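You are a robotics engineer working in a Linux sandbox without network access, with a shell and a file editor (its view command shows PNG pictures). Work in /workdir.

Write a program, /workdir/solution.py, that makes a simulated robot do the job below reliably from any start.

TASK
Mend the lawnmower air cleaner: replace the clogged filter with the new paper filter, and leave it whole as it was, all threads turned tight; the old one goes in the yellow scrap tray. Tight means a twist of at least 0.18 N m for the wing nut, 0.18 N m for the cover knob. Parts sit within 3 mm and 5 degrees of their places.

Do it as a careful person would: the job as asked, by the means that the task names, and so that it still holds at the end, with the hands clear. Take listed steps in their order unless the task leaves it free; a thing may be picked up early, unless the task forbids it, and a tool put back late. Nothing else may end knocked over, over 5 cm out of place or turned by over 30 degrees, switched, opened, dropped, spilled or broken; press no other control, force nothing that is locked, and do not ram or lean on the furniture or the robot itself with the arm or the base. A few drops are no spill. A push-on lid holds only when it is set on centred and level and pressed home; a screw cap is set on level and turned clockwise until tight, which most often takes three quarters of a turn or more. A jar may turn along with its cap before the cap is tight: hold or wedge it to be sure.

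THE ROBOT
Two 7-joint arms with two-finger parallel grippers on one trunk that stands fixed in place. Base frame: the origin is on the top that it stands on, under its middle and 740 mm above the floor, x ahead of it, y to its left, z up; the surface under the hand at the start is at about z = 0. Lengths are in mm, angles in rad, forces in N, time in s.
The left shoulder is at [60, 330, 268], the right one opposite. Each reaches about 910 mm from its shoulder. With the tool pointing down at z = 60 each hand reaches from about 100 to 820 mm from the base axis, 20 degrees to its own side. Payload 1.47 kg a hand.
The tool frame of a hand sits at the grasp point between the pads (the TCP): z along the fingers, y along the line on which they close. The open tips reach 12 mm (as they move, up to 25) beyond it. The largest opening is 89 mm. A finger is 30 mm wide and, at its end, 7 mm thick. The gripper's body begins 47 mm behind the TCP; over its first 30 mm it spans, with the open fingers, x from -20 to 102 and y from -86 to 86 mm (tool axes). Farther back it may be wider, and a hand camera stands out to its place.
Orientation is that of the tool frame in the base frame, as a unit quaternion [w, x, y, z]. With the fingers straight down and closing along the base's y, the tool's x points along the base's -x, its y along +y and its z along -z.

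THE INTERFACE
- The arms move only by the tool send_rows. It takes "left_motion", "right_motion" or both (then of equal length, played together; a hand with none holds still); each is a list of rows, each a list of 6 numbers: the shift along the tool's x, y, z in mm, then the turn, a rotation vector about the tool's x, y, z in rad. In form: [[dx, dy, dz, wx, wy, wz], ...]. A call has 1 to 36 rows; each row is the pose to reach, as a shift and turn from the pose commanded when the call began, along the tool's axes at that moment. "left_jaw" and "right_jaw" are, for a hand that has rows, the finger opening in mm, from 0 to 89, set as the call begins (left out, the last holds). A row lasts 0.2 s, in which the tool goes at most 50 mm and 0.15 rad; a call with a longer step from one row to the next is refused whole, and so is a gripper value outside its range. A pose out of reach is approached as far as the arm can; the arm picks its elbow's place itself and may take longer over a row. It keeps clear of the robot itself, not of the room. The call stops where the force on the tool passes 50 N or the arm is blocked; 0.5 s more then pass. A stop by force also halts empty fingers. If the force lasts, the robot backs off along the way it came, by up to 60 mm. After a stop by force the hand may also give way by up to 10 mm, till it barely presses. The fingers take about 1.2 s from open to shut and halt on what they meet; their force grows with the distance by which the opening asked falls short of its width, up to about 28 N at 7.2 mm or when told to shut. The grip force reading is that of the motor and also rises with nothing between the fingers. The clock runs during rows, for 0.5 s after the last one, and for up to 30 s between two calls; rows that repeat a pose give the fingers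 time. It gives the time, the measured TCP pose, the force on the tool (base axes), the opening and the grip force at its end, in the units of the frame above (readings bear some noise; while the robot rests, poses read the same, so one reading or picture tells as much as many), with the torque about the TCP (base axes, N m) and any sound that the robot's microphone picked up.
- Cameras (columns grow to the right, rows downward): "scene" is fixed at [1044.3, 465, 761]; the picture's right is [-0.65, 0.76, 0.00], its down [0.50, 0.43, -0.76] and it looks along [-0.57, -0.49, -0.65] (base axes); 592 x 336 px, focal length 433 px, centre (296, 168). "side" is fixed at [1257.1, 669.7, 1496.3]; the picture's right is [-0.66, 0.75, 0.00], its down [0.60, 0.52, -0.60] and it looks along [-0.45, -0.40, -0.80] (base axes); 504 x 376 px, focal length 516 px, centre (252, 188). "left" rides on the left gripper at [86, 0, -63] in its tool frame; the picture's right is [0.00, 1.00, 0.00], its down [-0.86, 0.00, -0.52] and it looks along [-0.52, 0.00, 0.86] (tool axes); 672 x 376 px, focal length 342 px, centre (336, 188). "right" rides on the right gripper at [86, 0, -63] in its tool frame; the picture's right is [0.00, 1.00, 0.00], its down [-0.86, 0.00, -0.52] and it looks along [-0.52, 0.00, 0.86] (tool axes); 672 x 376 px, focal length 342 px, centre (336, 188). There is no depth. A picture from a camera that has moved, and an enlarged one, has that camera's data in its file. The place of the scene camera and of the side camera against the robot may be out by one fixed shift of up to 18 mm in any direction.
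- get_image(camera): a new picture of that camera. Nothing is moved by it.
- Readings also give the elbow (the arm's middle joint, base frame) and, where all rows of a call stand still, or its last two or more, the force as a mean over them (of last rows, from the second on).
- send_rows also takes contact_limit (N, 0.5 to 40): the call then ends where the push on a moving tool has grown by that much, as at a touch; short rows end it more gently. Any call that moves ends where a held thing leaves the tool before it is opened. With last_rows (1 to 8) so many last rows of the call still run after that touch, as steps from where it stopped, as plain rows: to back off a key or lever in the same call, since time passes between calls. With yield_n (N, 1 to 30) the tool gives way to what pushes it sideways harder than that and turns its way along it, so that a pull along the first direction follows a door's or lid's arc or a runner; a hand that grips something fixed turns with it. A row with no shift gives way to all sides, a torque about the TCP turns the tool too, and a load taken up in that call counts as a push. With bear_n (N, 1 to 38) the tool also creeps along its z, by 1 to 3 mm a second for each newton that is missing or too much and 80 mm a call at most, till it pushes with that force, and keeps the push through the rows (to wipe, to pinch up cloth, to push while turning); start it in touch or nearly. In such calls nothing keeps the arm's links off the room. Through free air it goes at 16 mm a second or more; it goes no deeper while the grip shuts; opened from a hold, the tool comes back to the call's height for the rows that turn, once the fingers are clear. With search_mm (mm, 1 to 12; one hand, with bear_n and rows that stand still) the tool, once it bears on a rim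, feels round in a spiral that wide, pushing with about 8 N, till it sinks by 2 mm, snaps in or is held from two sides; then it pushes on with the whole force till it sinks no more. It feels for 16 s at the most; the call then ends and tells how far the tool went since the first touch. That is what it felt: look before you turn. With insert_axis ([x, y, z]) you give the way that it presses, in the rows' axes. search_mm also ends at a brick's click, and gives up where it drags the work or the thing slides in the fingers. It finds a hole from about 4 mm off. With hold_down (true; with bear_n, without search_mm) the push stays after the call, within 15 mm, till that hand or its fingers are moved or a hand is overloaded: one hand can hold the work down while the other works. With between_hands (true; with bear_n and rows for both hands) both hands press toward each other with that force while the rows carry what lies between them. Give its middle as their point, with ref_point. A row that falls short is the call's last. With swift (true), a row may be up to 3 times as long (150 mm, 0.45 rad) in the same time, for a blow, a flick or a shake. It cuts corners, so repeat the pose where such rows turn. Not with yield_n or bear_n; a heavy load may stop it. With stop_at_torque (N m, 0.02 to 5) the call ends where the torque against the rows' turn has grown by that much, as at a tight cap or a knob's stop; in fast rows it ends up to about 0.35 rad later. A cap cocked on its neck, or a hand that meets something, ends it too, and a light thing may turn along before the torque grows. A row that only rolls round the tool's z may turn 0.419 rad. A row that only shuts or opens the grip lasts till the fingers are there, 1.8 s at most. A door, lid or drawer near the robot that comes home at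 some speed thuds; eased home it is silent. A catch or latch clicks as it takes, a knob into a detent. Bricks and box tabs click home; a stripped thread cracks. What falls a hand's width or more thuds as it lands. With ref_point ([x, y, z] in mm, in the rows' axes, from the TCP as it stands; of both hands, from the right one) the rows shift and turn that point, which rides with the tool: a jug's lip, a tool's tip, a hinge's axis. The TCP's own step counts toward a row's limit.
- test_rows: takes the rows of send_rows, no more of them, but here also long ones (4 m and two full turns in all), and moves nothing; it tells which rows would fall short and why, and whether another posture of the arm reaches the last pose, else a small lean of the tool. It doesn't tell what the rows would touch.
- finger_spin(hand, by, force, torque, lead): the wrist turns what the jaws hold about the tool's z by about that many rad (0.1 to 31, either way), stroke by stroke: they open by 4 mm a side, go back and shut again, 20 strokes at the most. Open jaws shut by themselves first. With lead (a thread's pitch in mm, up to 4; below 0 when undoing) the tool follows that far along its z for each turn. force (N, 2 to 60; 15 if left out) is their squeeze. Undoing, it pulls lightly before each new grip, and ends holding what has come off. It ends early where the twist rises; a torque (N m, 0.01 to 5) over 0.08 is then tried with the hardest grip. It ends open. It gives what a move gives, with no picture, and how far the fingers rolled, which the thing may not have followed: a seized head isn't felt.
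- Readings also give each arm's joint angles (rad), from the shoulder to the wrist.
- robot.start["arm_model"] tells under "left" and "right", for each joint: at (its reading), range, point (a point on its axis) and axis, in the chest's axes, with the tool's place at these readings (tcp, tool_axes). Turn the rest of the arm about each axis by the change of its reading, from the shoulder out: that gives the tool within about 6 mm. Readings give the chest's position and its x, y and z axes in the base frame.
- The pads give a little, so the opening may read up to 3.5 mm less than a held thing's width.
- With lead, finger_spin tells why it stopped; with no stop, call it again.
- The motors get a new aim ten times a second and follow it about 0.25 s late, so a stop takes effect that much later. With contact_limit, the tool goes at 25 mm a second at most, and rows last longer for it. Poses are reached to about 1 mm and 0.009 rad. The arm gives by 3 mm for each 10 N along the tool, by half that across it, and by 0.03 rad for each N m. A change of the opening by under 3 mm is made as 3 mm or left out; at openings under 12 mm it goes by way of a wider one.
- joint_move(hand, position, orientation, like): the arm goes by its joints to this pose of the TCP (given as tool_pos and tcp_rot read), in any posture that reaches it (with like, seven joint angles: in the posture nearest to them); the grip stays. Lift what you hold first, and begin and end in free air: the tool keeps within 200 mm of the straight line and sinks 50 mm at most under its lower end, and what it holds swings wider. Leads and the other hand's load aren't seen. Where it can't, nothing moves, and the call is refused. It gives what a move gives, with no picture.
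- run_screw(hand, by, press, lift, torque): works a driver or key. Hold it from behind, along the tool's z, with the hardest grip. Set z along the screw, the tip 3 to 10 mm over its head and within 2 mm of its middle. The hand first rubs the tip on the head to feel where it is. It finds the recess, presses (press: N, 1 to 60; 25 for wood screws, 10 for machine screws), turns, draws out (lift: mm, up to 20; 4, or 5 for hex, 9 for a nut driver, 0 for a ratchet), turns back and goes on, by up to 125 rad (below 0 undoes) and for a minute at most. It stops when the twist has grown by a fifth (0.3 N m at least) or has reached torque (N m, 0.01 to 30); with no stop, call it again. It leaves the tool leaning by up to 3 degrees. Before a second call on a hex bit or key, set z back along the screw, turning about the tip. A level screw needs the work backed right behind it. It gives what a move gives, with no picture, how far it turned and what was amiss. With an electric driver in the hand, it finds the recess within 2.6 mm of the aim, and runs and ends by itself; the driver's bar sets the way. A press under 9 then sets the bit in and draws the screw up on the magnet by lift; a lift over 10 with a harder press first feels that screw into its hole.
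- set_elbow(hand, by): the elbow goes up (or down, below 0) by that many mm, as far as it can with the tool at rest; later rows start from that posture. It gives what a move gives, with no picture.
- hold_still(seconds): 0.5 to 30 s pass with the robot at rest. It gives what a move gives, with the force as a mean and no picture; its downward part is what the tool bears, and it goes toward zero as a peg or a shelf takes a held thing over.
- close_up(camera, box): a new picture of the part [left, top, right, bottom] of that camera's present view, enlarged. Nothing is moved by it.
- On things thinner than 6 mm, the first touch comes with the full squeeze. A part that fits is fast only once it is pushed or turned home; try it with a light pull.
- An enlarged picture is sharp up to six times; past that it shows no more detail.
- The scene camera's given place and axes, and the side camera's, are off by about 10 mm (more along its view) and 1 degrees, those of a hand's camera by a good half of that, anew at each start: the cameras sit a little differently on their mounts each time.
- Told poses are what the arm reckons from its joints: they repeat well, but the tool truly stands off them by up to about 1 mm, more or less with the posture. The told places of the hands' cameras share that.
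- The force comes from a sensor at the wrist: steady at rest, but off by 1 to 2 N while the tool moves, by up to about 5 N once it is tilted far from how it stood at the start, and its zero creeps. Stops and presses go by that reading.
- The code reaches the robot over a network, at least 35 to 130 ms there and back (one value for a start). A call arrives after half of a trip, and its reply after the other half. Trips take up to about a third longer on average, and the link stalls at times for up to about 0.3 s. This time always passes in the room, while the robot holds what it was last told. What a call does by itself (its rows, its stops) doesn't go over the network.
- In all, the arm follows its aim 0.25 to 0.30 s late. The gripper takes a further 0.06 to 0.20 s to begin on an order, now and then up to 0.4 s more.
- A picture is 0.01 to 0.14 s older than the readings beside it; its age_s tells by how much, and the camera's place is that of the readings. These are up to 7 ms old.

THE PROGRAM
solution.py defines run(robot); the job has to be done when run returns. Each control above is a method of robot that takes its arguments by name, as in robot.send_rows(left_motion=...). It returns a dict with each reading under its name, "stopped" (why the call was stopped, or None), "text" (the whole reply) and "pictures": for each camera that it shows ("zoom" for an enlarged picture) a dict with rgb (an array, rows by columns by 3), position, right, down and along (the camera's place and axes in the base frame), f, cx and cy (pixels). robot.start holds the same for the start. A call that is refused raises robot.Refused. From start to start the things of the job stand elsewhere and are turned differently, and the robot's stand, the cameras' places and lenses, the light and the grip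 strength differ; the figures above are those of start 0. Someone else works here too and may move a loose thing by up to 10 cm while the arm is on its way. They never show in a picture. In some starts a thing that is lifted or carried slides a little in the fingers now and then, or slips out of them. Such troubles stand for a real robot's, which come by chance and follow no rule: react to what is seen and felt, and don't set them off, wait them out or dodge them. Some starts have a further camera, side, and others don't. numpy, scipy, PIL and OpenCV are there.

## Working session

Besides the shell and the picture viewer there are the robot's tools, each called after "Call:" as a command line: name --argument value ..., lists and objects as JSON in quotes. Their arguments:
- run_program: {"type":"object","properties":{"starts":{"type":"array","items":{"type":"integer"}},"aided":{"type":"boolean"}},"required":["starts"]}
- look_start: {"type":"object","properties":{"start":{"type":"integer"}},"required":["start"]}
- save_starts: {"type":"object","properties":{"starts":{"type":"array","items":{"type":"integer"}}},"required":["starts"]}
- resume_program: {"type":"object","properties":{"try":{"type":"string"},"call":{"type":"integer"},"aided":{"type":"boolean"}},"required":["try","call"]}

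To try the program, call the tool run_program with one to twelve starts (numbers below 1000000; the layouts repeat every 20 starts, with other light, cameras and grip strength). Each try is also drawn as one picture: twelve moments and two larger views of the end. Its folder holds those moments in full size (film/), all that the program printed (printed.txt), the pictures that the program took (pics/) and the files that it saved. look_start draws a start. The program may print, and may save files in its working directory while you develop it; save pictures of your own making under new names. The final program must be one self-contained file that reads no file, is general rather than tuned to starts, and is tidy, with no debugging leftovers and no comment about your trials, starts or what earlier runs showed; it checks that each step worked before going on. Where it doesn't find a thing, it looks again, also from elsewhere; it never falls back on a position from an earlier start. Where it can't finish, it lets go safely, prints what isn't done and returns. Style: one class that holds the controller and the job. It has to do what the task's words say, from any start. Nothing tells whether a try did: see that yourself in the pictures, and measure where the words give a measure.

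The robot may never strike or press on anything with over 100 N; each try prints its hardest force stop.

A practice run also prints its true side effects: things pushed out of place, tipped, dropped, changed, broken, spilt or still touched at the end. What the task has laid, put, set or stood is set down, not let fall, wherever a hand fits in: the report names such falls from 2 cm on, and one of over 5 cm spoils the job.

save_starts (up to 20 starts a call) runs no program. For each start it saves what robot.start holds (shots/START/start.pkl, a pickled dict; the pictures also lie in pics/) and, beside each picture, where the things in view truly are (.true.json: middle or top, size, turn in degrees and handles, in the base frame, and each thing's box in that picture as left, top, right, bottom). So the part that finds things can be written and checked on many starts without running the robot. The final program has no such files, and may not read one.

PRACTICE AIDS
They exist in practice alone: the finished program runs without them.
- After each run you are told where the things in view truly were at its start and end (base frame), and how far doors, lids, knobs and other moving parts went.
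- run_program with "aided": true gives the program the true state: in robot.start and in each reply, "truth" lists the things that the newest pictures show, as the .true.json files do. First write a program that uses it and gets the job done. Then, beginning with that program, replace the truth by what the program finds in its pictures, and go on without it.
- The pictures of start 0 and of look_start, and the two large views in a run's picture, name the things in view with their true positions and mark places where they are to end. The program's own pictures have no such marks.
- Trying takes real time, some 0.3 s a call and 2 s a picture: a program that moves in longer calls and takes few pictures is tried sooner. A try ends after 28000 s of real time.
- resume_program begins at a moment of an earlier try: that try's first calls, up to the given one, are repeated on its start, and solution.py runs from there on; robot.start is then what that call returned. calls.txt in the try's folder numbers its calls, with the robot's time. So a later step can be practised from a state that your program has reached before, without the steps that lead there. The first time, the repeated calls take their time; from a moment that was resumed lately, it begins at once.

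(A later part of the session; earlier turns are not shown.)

```bash
cd /workdir && ls && wc -l job2.py && sed -n 1,420p job2.py
```

```text
base_exp.py
cal_016_start0.pkl
cal_017_start0.pkl
cal_017_start11.pkl
cal_017_start13.pkl
cal_017_start14.pkl
cal_017_start15.pkl
cal_017_start17.pkl
cal_017_start4.pkl
cal_017_start6.pkl
cal_017_start8.pkl
cal_017_start9.pkl
crop.py
dbg0.py
dbg1.py
dbg2.py
ds.py
e1.py
e10.py
e2.py
e3.py
e4.py
e5.py
e6.py
e7.py
e8.py
e9.py
ed.py
har.py
job0.py
job1.py
job2.py
job2_a.py
job2_b.py
job2_c.py
job2_d.py
m_left0.png
m_left1.png
m_right0.png
m_right1.png
m_scene0.png
m_scene1.png
mont.py
mounts.pkl
o_grasp.py
o_knobstud.py
o_nutstud.py
o_nutstud2.py
o_scores.py
o_stud.py
o_sur.py
o_wall.py
ortho.py
p1.py
p2.py
p3.py
p4.py
pics
runs
see.py
shots
solution.py
start0
survey.py
t_bun.py
t_cal.py
t_col.py
t_loc.py
t_mast.py
t_ov.py
t_sur.py
tr.sh
v.png
v1.png
x1.py
x2.py
x3.py
x4.py
1175 job2.py
"""Replace the filter of a lawnmower air cleaner.

Lengths are in mm and angles in rad. A thing's pose is (x, y, heading, tip, floor): where its middle
is, how it is turned, how far its axis is tipped from upright, and the height that it rests on.
A hand's roll is its turn about the tool's axis, counted from "camera pointing away from the shoulder".
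"""
import contextlib

import cv2
import numpy as np
from scipy.optimize import minimize
from scipy.spatial.transform import Rotation

PI = np.pi
UP = np.array([0.0, 0.0, 1.0])
DOWN = np.diag([1.0, -1.0, -1.0])
HANDS = ("left", "right")
OTHER = {"left": "right", "right": "left"}


def wrap(angle):
    return (angle + PI) % (2 * PI) - PI


def turn(heading, tip=0.0):
    """Rotation by tip about y, then by heading about z."""
    c, s, ct, st = np.cos(heading), np.sin(heading), np.cos(tip), np.sin(tip)
    return np.array([[c * ct, -s, c * st], [s * ct, c, s * st], [-st, 0, ct]])


def at(xy, z):
    return np.array([xy[0], xy[1], z], float)


def lathe(*rings):
    """Points on a solid of revolution, from (radius, height) pairs."""
    a = np.linspace(0, 2 * PI, 32, endpoint=False)
    return np.concatenate([np.column_stack([r * np.cos(a), r * np.sin(a), 0 * a + z]) for r, z in rings])


def block(xs, ys, zs):
    return np.array([(x, y, z) for x in xs for y in ys for z in zs], float)


# seat: height of its foot on the carburettor; low: how near its foot the fingertips go;
# rest: how high over the seat it stops when merely put on the stud; pitch: of its thread;
# tips: how far its axis can be from upright once it has fallen over.
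PARTS = {
    "old filter": dict(radius=28, height=52, seat=78, low=33, width=56, opening=74, rest=0, tips=[PI / 2]),
    "new filter": dict(radius=28, height=52, seat=78, low=29, width=56, opening=78, rest=0, tips=[PI / 2]),
    "nut": dict(radius=17, height=14, seat=130, low=2.3, width=15.6, opening=46, rest=7.5, pitch=1.25, tips=[PI / 2, 2.29, PI]),
    "cover": dict(radius=38.5, height=82, seat=72, low=64, width=47.6, opening=68, rest=0, tips=[PI / 2, PI]),
    "knob": dict(radius=17, height=19, seat=154, low=2.5, width=33.5, opening=48, rest=4.6, pitch=1.0, tips=[PI / 2, PI]),
}
STUD_TOP = 168
PINCH = 12  # from the TCP to where the pads pinch, and again from there to the fingertips
TIGHT = 0.36  # N m, twice the least that is asked

# What things look like: a colour, and convex pieces with how much of that colour each shows.
FILTER = [(1, lathe((28, 0), (28, 5))), (0, lathe((27, 5), (27, 46.2))), (1, lathe((28, 46.2), (28, 52))),
          (1, lathe((28, 52))), (0, lathe((4.4, 52.1))), (0, lathe((4.4, -0.1)))]
SHAPES = {
    "old filter": ("red", FILTER),
    "new filter": ("red", FILTER),
    "nut": ("grey", [(0.6, lathe((8.1, 0), (8.1, 6.7))), (1, lathe((8.1, 6.7))), (0.3, lathe((4.2, 6.8))),
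                     *[(value, block((-1.7, 1.7), (7 * s, 16.4 * s), zs))
                       for s in (-1, 1) for value, zs in ((0.6, (3, 12)), (1, (11.5, 12.6)))]]),
    "cover": ("red", [(1, lathe((38.1, 0), (38.1, 59), (35.3, 62.8))), (1, lathe((35.3, 62.8))),
                      (1, lathe((24.1, 62.8), (24.1, 80), (23.1, 82))), (1, lathe((23.1, 82))),
                      (0, lathe((3.4, 82.1))), (0, lathe((35.5, -0.1)))]),
    "knob": ("black", [(1, lathe((16.6, 0), (16.6, 16.7))), (1, lathe((16.6, 16.7), (3, 19)))]),
    "carburettor": ("green", [(1, block((-95, 95), (-69.5, 69.5), (0, 9.6))), (0, lathe((41, 70), (41, 76)))]),
    "stud": ("grey", [(0.6, lathe((r, low), (r, high)))
                      for r, low, high in ((4, 0, 48), (4, 52, 60), (2.5, 60, 76), (2.5, 76, 90))]),
    "tray": ("yellow", [(1, np.vstack([block((-70, 70), (-50, 50), [0]), block((-75, 75), (-55, 55), [35])]))]),
    "leaflet": ("white", [(1, np.vstack([block(np.linspace(-210, 210, 9), [141 * s - 96], [265 * s])
                                         for s in np.linspace(0, 1, 7)]))]),
}
CORNERS = {name: np.vstack([points for _, points in pieces]) for name, (_, pieces) in SHAPES.items()}
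CORNERS["nut"] = np.vstack([CORNERS["nut"], block((-2, 2), (-17, 17), [14])])
SIZES = {name: np.ptp(points, axis=0).max() for name, points in CORNERS.items()}
MAST = [lathe((50, 0), (50, 90)), block((-115, 68), (-35, 35), (85, 105)), lathe(*[(22, z) for z in range(100, 700, 60)])]
BENCH = np.stack(np.meshgrid(np.arange(-150, 1000, 10.0), np.arange(-800, 800, 10.0), indexing="ij"), axis=-1)


class Job:
    """The controller and the job. A step that goes wrong raises RuntimeError and is tried again."""

    def __init__(self, robot):
        self.robot = robot
        self.state = dict(robot.start)
        chest = np.array(robot.start["chest position"])
        self.shoulder = {hand: chest + robot.start["arm_model"][hand]["point"][1] for hand in HANDS}
        self.aim = {hand: self.tool(hand) for hand in HANDS}  # the poses last commanded
        self.mount = {hand: np.zeros(6) for hand in HANDS}  # each camera's shift and turn from its told place
        self.main = self.hand = "right"  # the hand that works on the stud, and the hand in use
        self.stack = ["old filter", "nut", "cover", "knob"]  # what is on the stud, from below
        self.places = {}  # poses of the other things
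        self.unsure = set()  # parts that may have fallen or been pushed, and need a good look
        self.held = None
        self.width = 0.0  # the opening at which it is held
        self.grip = None  # the held part's foot in the tool frame, and the tool's tilt against its axis
        self.released = {}  # the tool's orientation when each part was set down
        self.missed = []  # tool poses from which a part could not be seen, gripped or set down
        self.wood = np.zeros(BENCH.shape[:2])  # evidence that the bench is bare
        self.wall = np.zeros(2), 1000.0  # its normal and its distance from the origin

    # ---- Arm geometry

    def tool(self, hand):
        w, x, y, z = self.state[hand + "_tcp_rot"]
        return np.array(self.state[hand + "_tool_pos"], float), Rotation.from_quat([x, y, z, w]).as_matrix()

    def azimuth(self, hand, p):
        return np.arctan2(p[..., 1] - self.shoulder[hand][1], p[..., 0] - self.shoulder[hand][0])

    def radius(self, hand, p):
        return np.linalg.norm(p[..., :2] - self.shoulder[hand][:2], axis=-1)

    def axes(self, hand, p, roll, z=-UP):
        x = turn(self.azimuth(hand, p - 200 * z) - roll)[:, 0]
        x = x - x @ z / (1 - z[2]) * (z - UP)
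        return np.column_stack([x, np.cross(z, x), z])

    def roll(self, hand, p, R):
        x, z = R[..., 0], R[..., 2]
        level = x + x[..., 2:] / (1 - z[..., 2:]) * z
        return wrap(self.azimuth(hand, p - 200 * z) - np.arctan2(level[..., 1], level[..., 0]))

    def stretch(self, hand, p, z=-UP):
        """Distance from shoulder to wrist, which can be 649 at the most."""
        out = p - 247 * z - self.shoulder[hand]
        along = (out * z).sum(axis=-1)
        return np.hypot(np.sqrt(np.maximum((out ** 2).sum(axis=-1) - along ** 2, 0)) - 76, along)

    def tilt_for(self, hand, p):
        """The least outward tilt with which the hand reaches p, or None."""
        for tilt in (0, 0.15, 0.3, 0.45, 0.6):
            if self.radius(hand, p) > 200 and self.stretch(hand, p, turn(self.azimuth(hand, p), -tilt) @ -UP) < 630:
                return tilt
        return None

    # ---- Free space

    def wall_gap(self, p):
        return self.wall[1] - p[..., :2] @ self.wall[0]

    def columns(self, but=None):
        """Obstacles as upright columns (x, y, radius, bottom, top)."""
        columns = [(0, 0, 48, 0, 90), (30, 0, 42, 85, 105), (-70, 0, 42, 0, 125), (0, 0, 20, 0, 900)]
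        for hand in HANDS:
            columns += [(*self.shoulder[hand][:2], *size) for size in ((64, 0, 14), (56, 0, 900), (95, 170, 380))]
        for name, pose in self.places.items():
            if name == "leaflet":
                local = [(u, v, 14, min(265, (v + 100) * 1.9))
                         for u in np.linspace(-200, 200, 17) for v in (-86, -66, -46, -20, 10, 45, 85)]
            elif name == "tray":
                local = [(u, v, 4, 35) for u in np.linspace(-72, 72, 11) for v in np.linspace(-52, 52, 8)
                         if abs(u) > 70 or abs(v) > 50] + [(u, 0, 50, 4) for u in (-22, 22)]
            elif name == "carburettor":
                local = [(u, v, 25, 10) for u in (-72, -24, 24, 72) for v in (-47, 0, 47)]
                local += [(u, 0, 32, 76) for u in (-60, 60)] + [(0, 0, 42, 76), (0, 0, 8, STUD_TOP)]
                local += [(0, 0, PARTS[n]["radius"], PARTS[n]["seat"] + PARTS[n]["height"]) for n in self.stack if n != but]
            else:
                points = np.vstack(self.solids(name, pose))
                local = [(0, 0, np.linalg.norm(points[:, :2] - pose[:2], axis=1).max(), points[:, 2].max())] * (name != but)
            columns += [(*(pose[:2] + turn(pose[2])[:2, :2] @ (u, v)), r, 0, top) for u, v, r, top in local]
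        return np.array(columns, float)

    def balls(self, opening, carried=False):
        """The hand, and what it carries, as balls (x, y, z, radius) in the tool frame."""
        gap, tip = opening / 2, 25 - 13 * (opening / 89) ** 3
        balls = [(0, 0, -125, 45), (0, 0, -185, 48), (0, 0, -247, 60), (86, 0, -66, 20), (55, 0, -85, 18), (-50, 0, -100, 27)]
        for s in (-1, 1):
            balls += [(x, s * (gap + 3), tip - 6, 6) for x in (-9, 0, 9)] + [(x, s * (gap + 6), -3, 9) for x in (-7, 7)]
            balls += [(0, s * (gap + 11), -24, 16), (0, s * (gap + 21), -55, 20), (0, s * 25, -80, 32)]
        if carried:
            (foot, tilt), r, h = self.grip, PARTS[self.held]["radius"], PARTS[self.held]["height"]
            points = np.vstack([lathe((0.6 * r, z))[::4] for z in (0.3 * r, h - 0.3 * r)] + [[0, 0, 0.3 * r]])
            balls += [(*point, 0.45 * r) for point in foot + points @ (DOWN @ turn(0, tilt))]
        return np.array(balls, float)

    def gaps(self, P, R, balls, columns):
        """For each tool pose and ball: its centre, and its distance from the nearest column."""
        centres = P[:, None] + np.einsum("nij,bj->nbi", R, balls[:, :3])
        x, y, z = centres.astype(np.float32).transpose(2, 0, 1)[..., None]
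        cx, cy, r, bottom, top = columns.astype(np.float32).T
        across, above = np.hypot(x - cx, y - cy) - r, np.maximum(z - top, bottom - z)
        gap = np.hypot(np.maximum(across, 0), np.maximum(above, 0)) + np.minimum(np.maximum(across, above), 0)
        return centres, gap.min(axis=2) - balls[:, 3]

    def strain(self, hand, P, R, opening, but=None):
        """A cost for each tool pose: near 0 if it is roomy and easy to reach, over 20 if it won't do."""
        balls = self.balls(opening)
        centres, gap = self.gaps(P, R, balls, self.columns(but))
        gap = np.minimum(gap, self.wall_gap(centres) + 10 - balls[:, 3])
        gap = np.where(balls[:, 2] < -40, np.minimum(gap, centres[..., 2] - balls[:, 3]) - 5, gap)
        cost = (2 * np.exp(-np.maximum(gap, -40) / 4) + 0.1 * np.exp(-np.maximum(gap, 0) / 30)).sum(axis=1)
        z, roll = R[..., 2], self.roll(hand, P, R)
        lean = np.arccos(np.clip(-z[:, 2], -1, 1))
        cost += lean + 100 * np.maximum(0, abs(roll) - 2.3 + 0.5 * np.minimum(lean, 0.6))
        cost += np.maximum(0, np.maximum(self.stretch(hand, P, z), self.stretch(hand, P - 50 * z, z)) - 632)
        cost += 0.5 * np.maximum(0, 200 - self.radius(hand, P - 247 * z))
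        outward = (self.radius(hand, P) - self.radius(hand, P - 100 * z)) / 100
        cost += 4 * np.maximum(0, outward - 0.35) * (self.radius(hand, P) < 680)  # the wrist may flip over
        cost += 0.3 * np.maximum(0, 230 - self.radius(OTHER[hand], P - 247 * z))
        cost += 0.3 * np.maximum(0, 160 - self.radius(OTHER[hand], P + 86 * R[..., 0] - 63 * z))
        for p, S in self.missed:
            cost += 3 * (np.linalg.norm(P - p, axis=1) < 40) * (np.einsum("nij,ij->n", R, S) > 2.9)
        return cost + 0.03 * abs(roll - self.roll(hand, *self.aim[hand]))

    def free_spots(self, name, hands):
        """A few (cost, place) pairs on the bare bench where these hands can set the part down."""
        grid, columns = BENCH.reshape(-1, 2), self.columns(name)
        room = np.linalg.norm(grid[:, None] - columns[:, :2], axis=2) - columns[:, 2] - 35 * (columns[:, 4] > 70)
        bare = 10 * cv2.distanceTransform((self.wood > 0.2).astype(np.uint8), cv2.DIST_L2, 5).ravel()
        room = np.minimum.reduce([room.min(axis=1), bare + 10, self.wall_gap(grid) - 120]) - PARTS[name]["radius"]
        cost = np.linalg.norm(grid - self.places["carburettor"][:2], axis=1) + 6 * np.maximum(0, 60 - room) + 30 * np.maximum(0, 25 - room)
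        cost += 8 * np.maximum(0, 170 - grid[:, 0]) + 3 * np.maximum(0, abs(grid[:, 1]) - 330)
        for hand in hands:
            r = self.radius(hand, grid)
            cost += 5 * np.maximum(0, np.maximum(280 - r, r - 590))
            cost += 5 * np.maximum(0, 260 - self.radius(OTHER[hand], grid))
        spots = []
        for _ in range(6):
            best = np.argmin(cost)
            spots.append((cost[best] / 150, at(grid[best], 0)))
            cost[np.linalg.norm(grid - grid[best], axis=1) < 70] = np.inf
        return [(cost - spots[0][0], spot) for cost, spot in spots]

    # ---- Moving

    def order(self, control, **arguments):
        reply = getattr(self.robot, control)(**arguments)
        self.state.update(reply)
        return reply

    def rows(self, poses):
        p0, R0 = self.aim[self.hand]
        rows = [[*(R0.T @ (p - p0)), *Rotation.from_matrix(R0.T @ R).as_rotvec()] for p, R in poses]
        return {self.hand + "_motion": np.round(rows, 5).tolist()}

    def play(self, poses, jaw=None, **limits):
        """Take the hand in use through these poses; returns why it stopped short, or None."""
        steps = []
        for (p, R), (q, S) in zip([self.aim[self.hand]] + poses, poses):
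            swing, shift = Rotation.from_matrix(R.T @ S).as_rotvec(), np.linalg.norm(q - p)
            only_rolls = shift < 0.95 and np.linalg.norm(swing[:2]) < 0.03
            n = int(max(shift / 49, np.linalg.norm(swing) / (0.41 if only_rolls else 0.148))) + 1
            steps += [(p + (q - p) * i / n, R @ Rotation.from_rotvec(swing * i / n).as_matrix()) for i in range(1, n + 1)]
        if jaw is not None:
            limits[self.hand + "_jaw"] = float(jaw)
        for i in range(0, len(steps), 36):
            reply = self.order("send_rows", **self.rows(steps[i:i + 36]), **limits)
            p, R = steps[i:i + 36][-1]
            self.aim[self.hand] = at(p, self.tool(self.hand)[0][2]) if "bear_n" in limits else p, R
            if reply["stopped"] or "out of reach" in reply["text"]:
                self.aim[self.hand] = self.tool(self.hand)
                if "left the tool" in reply["text"]:
                    raise RuntimeError(f"the {self.held} slipped out of the fingers")
                return reply["stopped"] or "a pose was out of reach"
        return None

    def route(self, way, R, step):
        """Poses through the points of a way, turning to R on its longest level leg and keeping within reach."""
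        hand = self.hand
        start, R0 = self.aim[hand]
        ends = np.array([[self.roll(hand, start, R0), *R0[:, 2]], [self.roll(hand, way[-1], R), *R[:, 2]]])
        farthest = max(638, self.stretch(hand, start, R0[:, 2]) + 1, self.stretch(hand, way[-1], R[:, 2]) + 1)
        spans = [np.linalg.norm((b - a)[:2]) for a, b in zip([start] + way, way)]
        turning = int(np.argmax(spans)) if max(spans) > 5 else (len(way) - 1) // 2
        t, poses = np.linspace(0, 1, 100), []
        for leg, end in enumerate(way):
            line = start + np.outer(t, end - start)
            attitude = ends[0] + np.outer(np.clip(t + leg - turning, 0, 1), ends[1] - ends[0])
            roll, z = attitude[:, 0], attitude[:, 1:] / np.linalg.norm(attitude[:, 1:], axis=1)[:, None]
            for centre, keep in ((np.zeros(2), 190), (self.shoulder[OTHER[hand]][:2], 290), (self.shoulder[hand][:2], 300)):
                out = line[:, :2] - centre
                r = np.linalg.norm(out, axis=1)
                line[:, :2] += out * np.maximum(0, np.minimum(r[0] + t * (r[-1] - r[0]), keep) / r - 1)[:, None]
            for _ in range(3):
                line[:, :2] -= out / r[:, None] * np.maximum(0, self.stretch(hand, line, z) - farthest)[:, None]
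            swing = np.hypot(np.diff(np.unwrap(self.azimuth(hand, line - 200 * z)) - roll), np.linalg.norm(np.diff(z, axis=0), axis=1))
            limit = 0.38 if np.linalg.norm(end - start) < 2 and z[:, 2].max() < -0.9998 else 0.135
            rows = np.append(0, np.cumsum(np.maximum(np.linalg.norm(np.diff(line, axis=0), axis=1) / step, swing / limit) + 1e-9))
            n = int(np.ceil(rows[-1]))
            for done in np.append(np.arange(0.5, n), n) / n if n > 1 else [1]:
                v = np.array([np.interp(done * rows[-1], rows, c) for c in np.column_stack([line, roll, z]).T])
                poses.append((v[:3], self.axes(hand, v[:3], v[3], v[4:] / np.linalg.norm(v[4:]))))
            start = end
        return poses

    def travel(self, way, R=None, jaw=None, step=None):
        hand = self.hand
        poses = self.route(way, self.aim[hand][1] if R is None else R, step or (25 if self.held else 45))
        at_a_time = 8 if self.wall_gap(self.shoulder[hand]) < 450 else len(poses)
        for i in range(0, len(poses), at_a_time):
            self.mind_elbow()
            stop = self.play(poses[i:i + at_a_time], jaw)
            if stop:
                if "out of reach" in stop:
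                    self.go_home()
                raise RuntimeError(stop)
        (p, R), (q, S) = self.aim[hand], self.tool(hand)
        self.aim[hand] = p + 0.4 * (q - p), Rotation.from_rotvec(0.4 * Rotation.from_matrix(S @ R.T).as_rotvec()).as_matrix() @ R

    def mind_elbow(self):
        """Swing the elbow away from the wall when it has drifted near it."""
        hand, shoulder = self.hand, self.shoulder[self.hand]
        p, R = self.aim[hand]
        side = turn(self.azimuth(hand, p))[:, 1]
        side = side * np.sign(self.wall_gap(shoulder + side) - self.wall_gap(shoulder))
        wrist = p - 247 * R[:, 2] - shoulder
        for _ in range(3):
            elbow = np.array(self.state[hand + "_elbow"])
            away, bend = (elbow - shoulder) @ side, np.linalg.norm(np.cross(elbow - shoulder, wrist)) / np.linalg.norm(wrist)
            if self.wall_gap(elbow) > (220 if away < 0 else 280) or away > min(120, 0.7 * bend):
                return
            self.order("set_elbow", hand=hand, by=-30 if away > 0 else 60)

    def way_to(self, p, R, opening):
        """Up, across and down to p, as low as clears everything."""
        start = self.aim[self.hand][0]
        columns = self.columns(self.held)
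        balls = self.balls(max(opening, self.state[self.hand + "_gripper_width"]), bool(self.held))
        for z in np.arange(max(start[2], p[2]), 900, 12):
            way = [at(start, z)] * int(z > start[2] + 1) + [at(p, z)] + [p] * int(z > p[2] + 1)
            level = [pose for pose in self.route(way, R, 25) if pose[0][2] > z - 0.5]
            centres, gap = self.gaps(*map(np.array, zip(*level)), balls, columns[columns[:, 4] < 300])
            if np.minimum(gap, centres[..., 2] - balls[:, 3]).min() > 14:
                return way
        return [p]

    def hop(self, p, R, jaw=None):
        self.mind_wrist()
        if self.aim[self.hand][1][2, 2] > -0.88 and not self.reaches(p, R, 0):
            self.go_home()
        self.travel(self.way_to(p, R, jaw or 0), R, jaw)

    def mind_wrist(self):
        twist, bend = self.state[self.hand + "_joint angles"][4:6]
        if abs(twist) > 1.9 or bend < 0:
            self.go_home()

    def go_home(self):
        """Rise, and take the arm by its joints to a plain posture over the middle of the bench."""
        hand = self.hand
        (p, R), home = self.aim[hand], at(self.shoulder[hand][:2] * (0, 0.5) + (350, 0), 380)
        self.play(self.route([at(p, max(p[2], 330))], R, 30))
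        x, y, z, w = Rotation.from_matrix(self.axes(hand, home, 0.0)).as_quat()
        self.order("joint_move", hand=hand, position=home.tolist(), orientation=[w, x, y, z], like=self.robot.start[hand + "_joint angles"])
        self.aim[hand] = self.tool(hand)

    def reaches(self, p, R, back):
        """Whether the arm can hop to `back` mm short of this pose and go in from there."""
        poses = self.route(self.way_to(p - back * R[:, 2], R, 0) + [p], R, 45)
        poses = poses[::-(len(poses) // 36 + 1)][::-1]
        return "fall short" not in self.robot.test_rows(**self.rows(poses))["text"]

    def slide(self, target, limit, step=5):
        """Go straight to target, gently; returns whether something was touched on the way."""
        p, R = self.aim[self.hand]
        n = max(1, int(np.ceil(np.linalg.norm(target - p) / step)))
        stop = self.play([(p + (target - p) * i / n, R) for i in range(1, n + 1)], contact_limit=limit)
        if stop and "as was asked" not in stop:
            raise RuntimeError(stop)
        if stop:
            way = (target - p) / np.linalg.norm(target - p)
            self.aim[self.hand] = p + way * (way @ (self.tool(self.hand)[0] - p)), R
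        return bool(stop)

    def twist(self, z, roll, step=0.38):
        """Poses that roll the hand on the stud's axis while it goes to height z."""
        p, R = self.aim[self.hand]
        first, stud = self.roll(self.hand, p, R), self.places["carburettor"]
        n = max(1, int(np.ceil(abs(roll - first) / step)))
        return [(at(stud, p[2] + (z - p[2]) * i / n), self.axes(self.hand, at(stud, z), first + (roll - first) * i / n))
                for i in range(1, n + 1)]

    def jaws(self, opening):
        self.play([self.aim[self.hand]], opening)
        return self.state[self.hand + "_gripper_width"]

    def stow(self):
        """Put the hand in use out of the other one's way."""
        hand = self.hand
        side = np.sign(self.shoulder[hand][1])
        spots = [at(self.shoulder[hand] + r * turn(side * a)[:, 0], 400) for r in (340, 470) for a in np.arange(-0.4, 1.45, 0.2)]
        poses = [(p, self.axes(hand, p, roll)) for p in spots for roll in np.linspace(-2, 2, 9) if abs(p[1]) < 680]
        P, R = map(np.array, zip(*poses))
        cost = self.strain(hand, P, R, 89) + np.maximum(0, 190 - self.wall_gap(P)) / 10
        cost -= (np.linalg.norm(P[:, :2] - self.places["carburettor"][:2], axis=1) + self.radius(hand, P)) / 200
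        self.hop(*poses[np.argmin(cost)], 89)
        if self.wall_gap(self.shoulder[hand]) > 450:
            self.order("set_elbow", hand=hand, by=150)

    def use(self, hand):
        if hand != self.hand:
            self.stow()
            self.hand = hand

    # ---- Seeing

    def view(self, picture, hand):
        """A picture with its camera, maps from -1 to 1 of each colour, and what of the robot is in the way."""
        rgb = cv2.GaussianBlur(picture["rgb"].astype(np.float32), (0, 0), 0.9)
        r, g, b = np.log(rgb + 4).transpose(2, 0, 1)
        rg, gb, light = r - g, g - b, (r + g + b) / 3
        brown = (rg > 0.1) & (gb > 0.1) & (abs(rg - gb) < 0.35) & (light > 3)
        tint, level = (np.median((r - b)[brown]), np.median(light[brown])) if brown.any() else (0.55, 4.3)
        warm = (r - b) / tint
        around = cv2.medianBlur(np.clip(warm[::8, ::8] * 100, 45, 130).astype(np.uint8), 15) / 100
        maps = dict(red=(rg - gb - 0.3) / 0.15, yellow=(gb - rg - 0.6) / 0.25, green=(0.22 * tint - rg) / 0.12,
                    grey=(0.62 - warm / cv2.resize(around, rgb.shape[1::-1])) / 0.3,
                    black=(-1.9 - np.log(np.maximum(warm * np.exp(light - level), 0.02))) / 0.8,
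                    white=np.minimum((0.6 - abs(warm)) / 0.2, (light - level - 0.1) / 0.25))
        maps["wood"] = -np.maximum.reduce([(0.55 - warm) / 0.2, maps["yellow"], maps["red"], maps["green"]])
        p, R = self.tool(hand)
        gap = self.state[hand + "_gripper_width"] / 2
        own = [p + np.vstack([block((-13, 13), (s * (gap - 2), s * (gap + 11)), [28 - 13 * (gap / 44.5) ** 3]),
```

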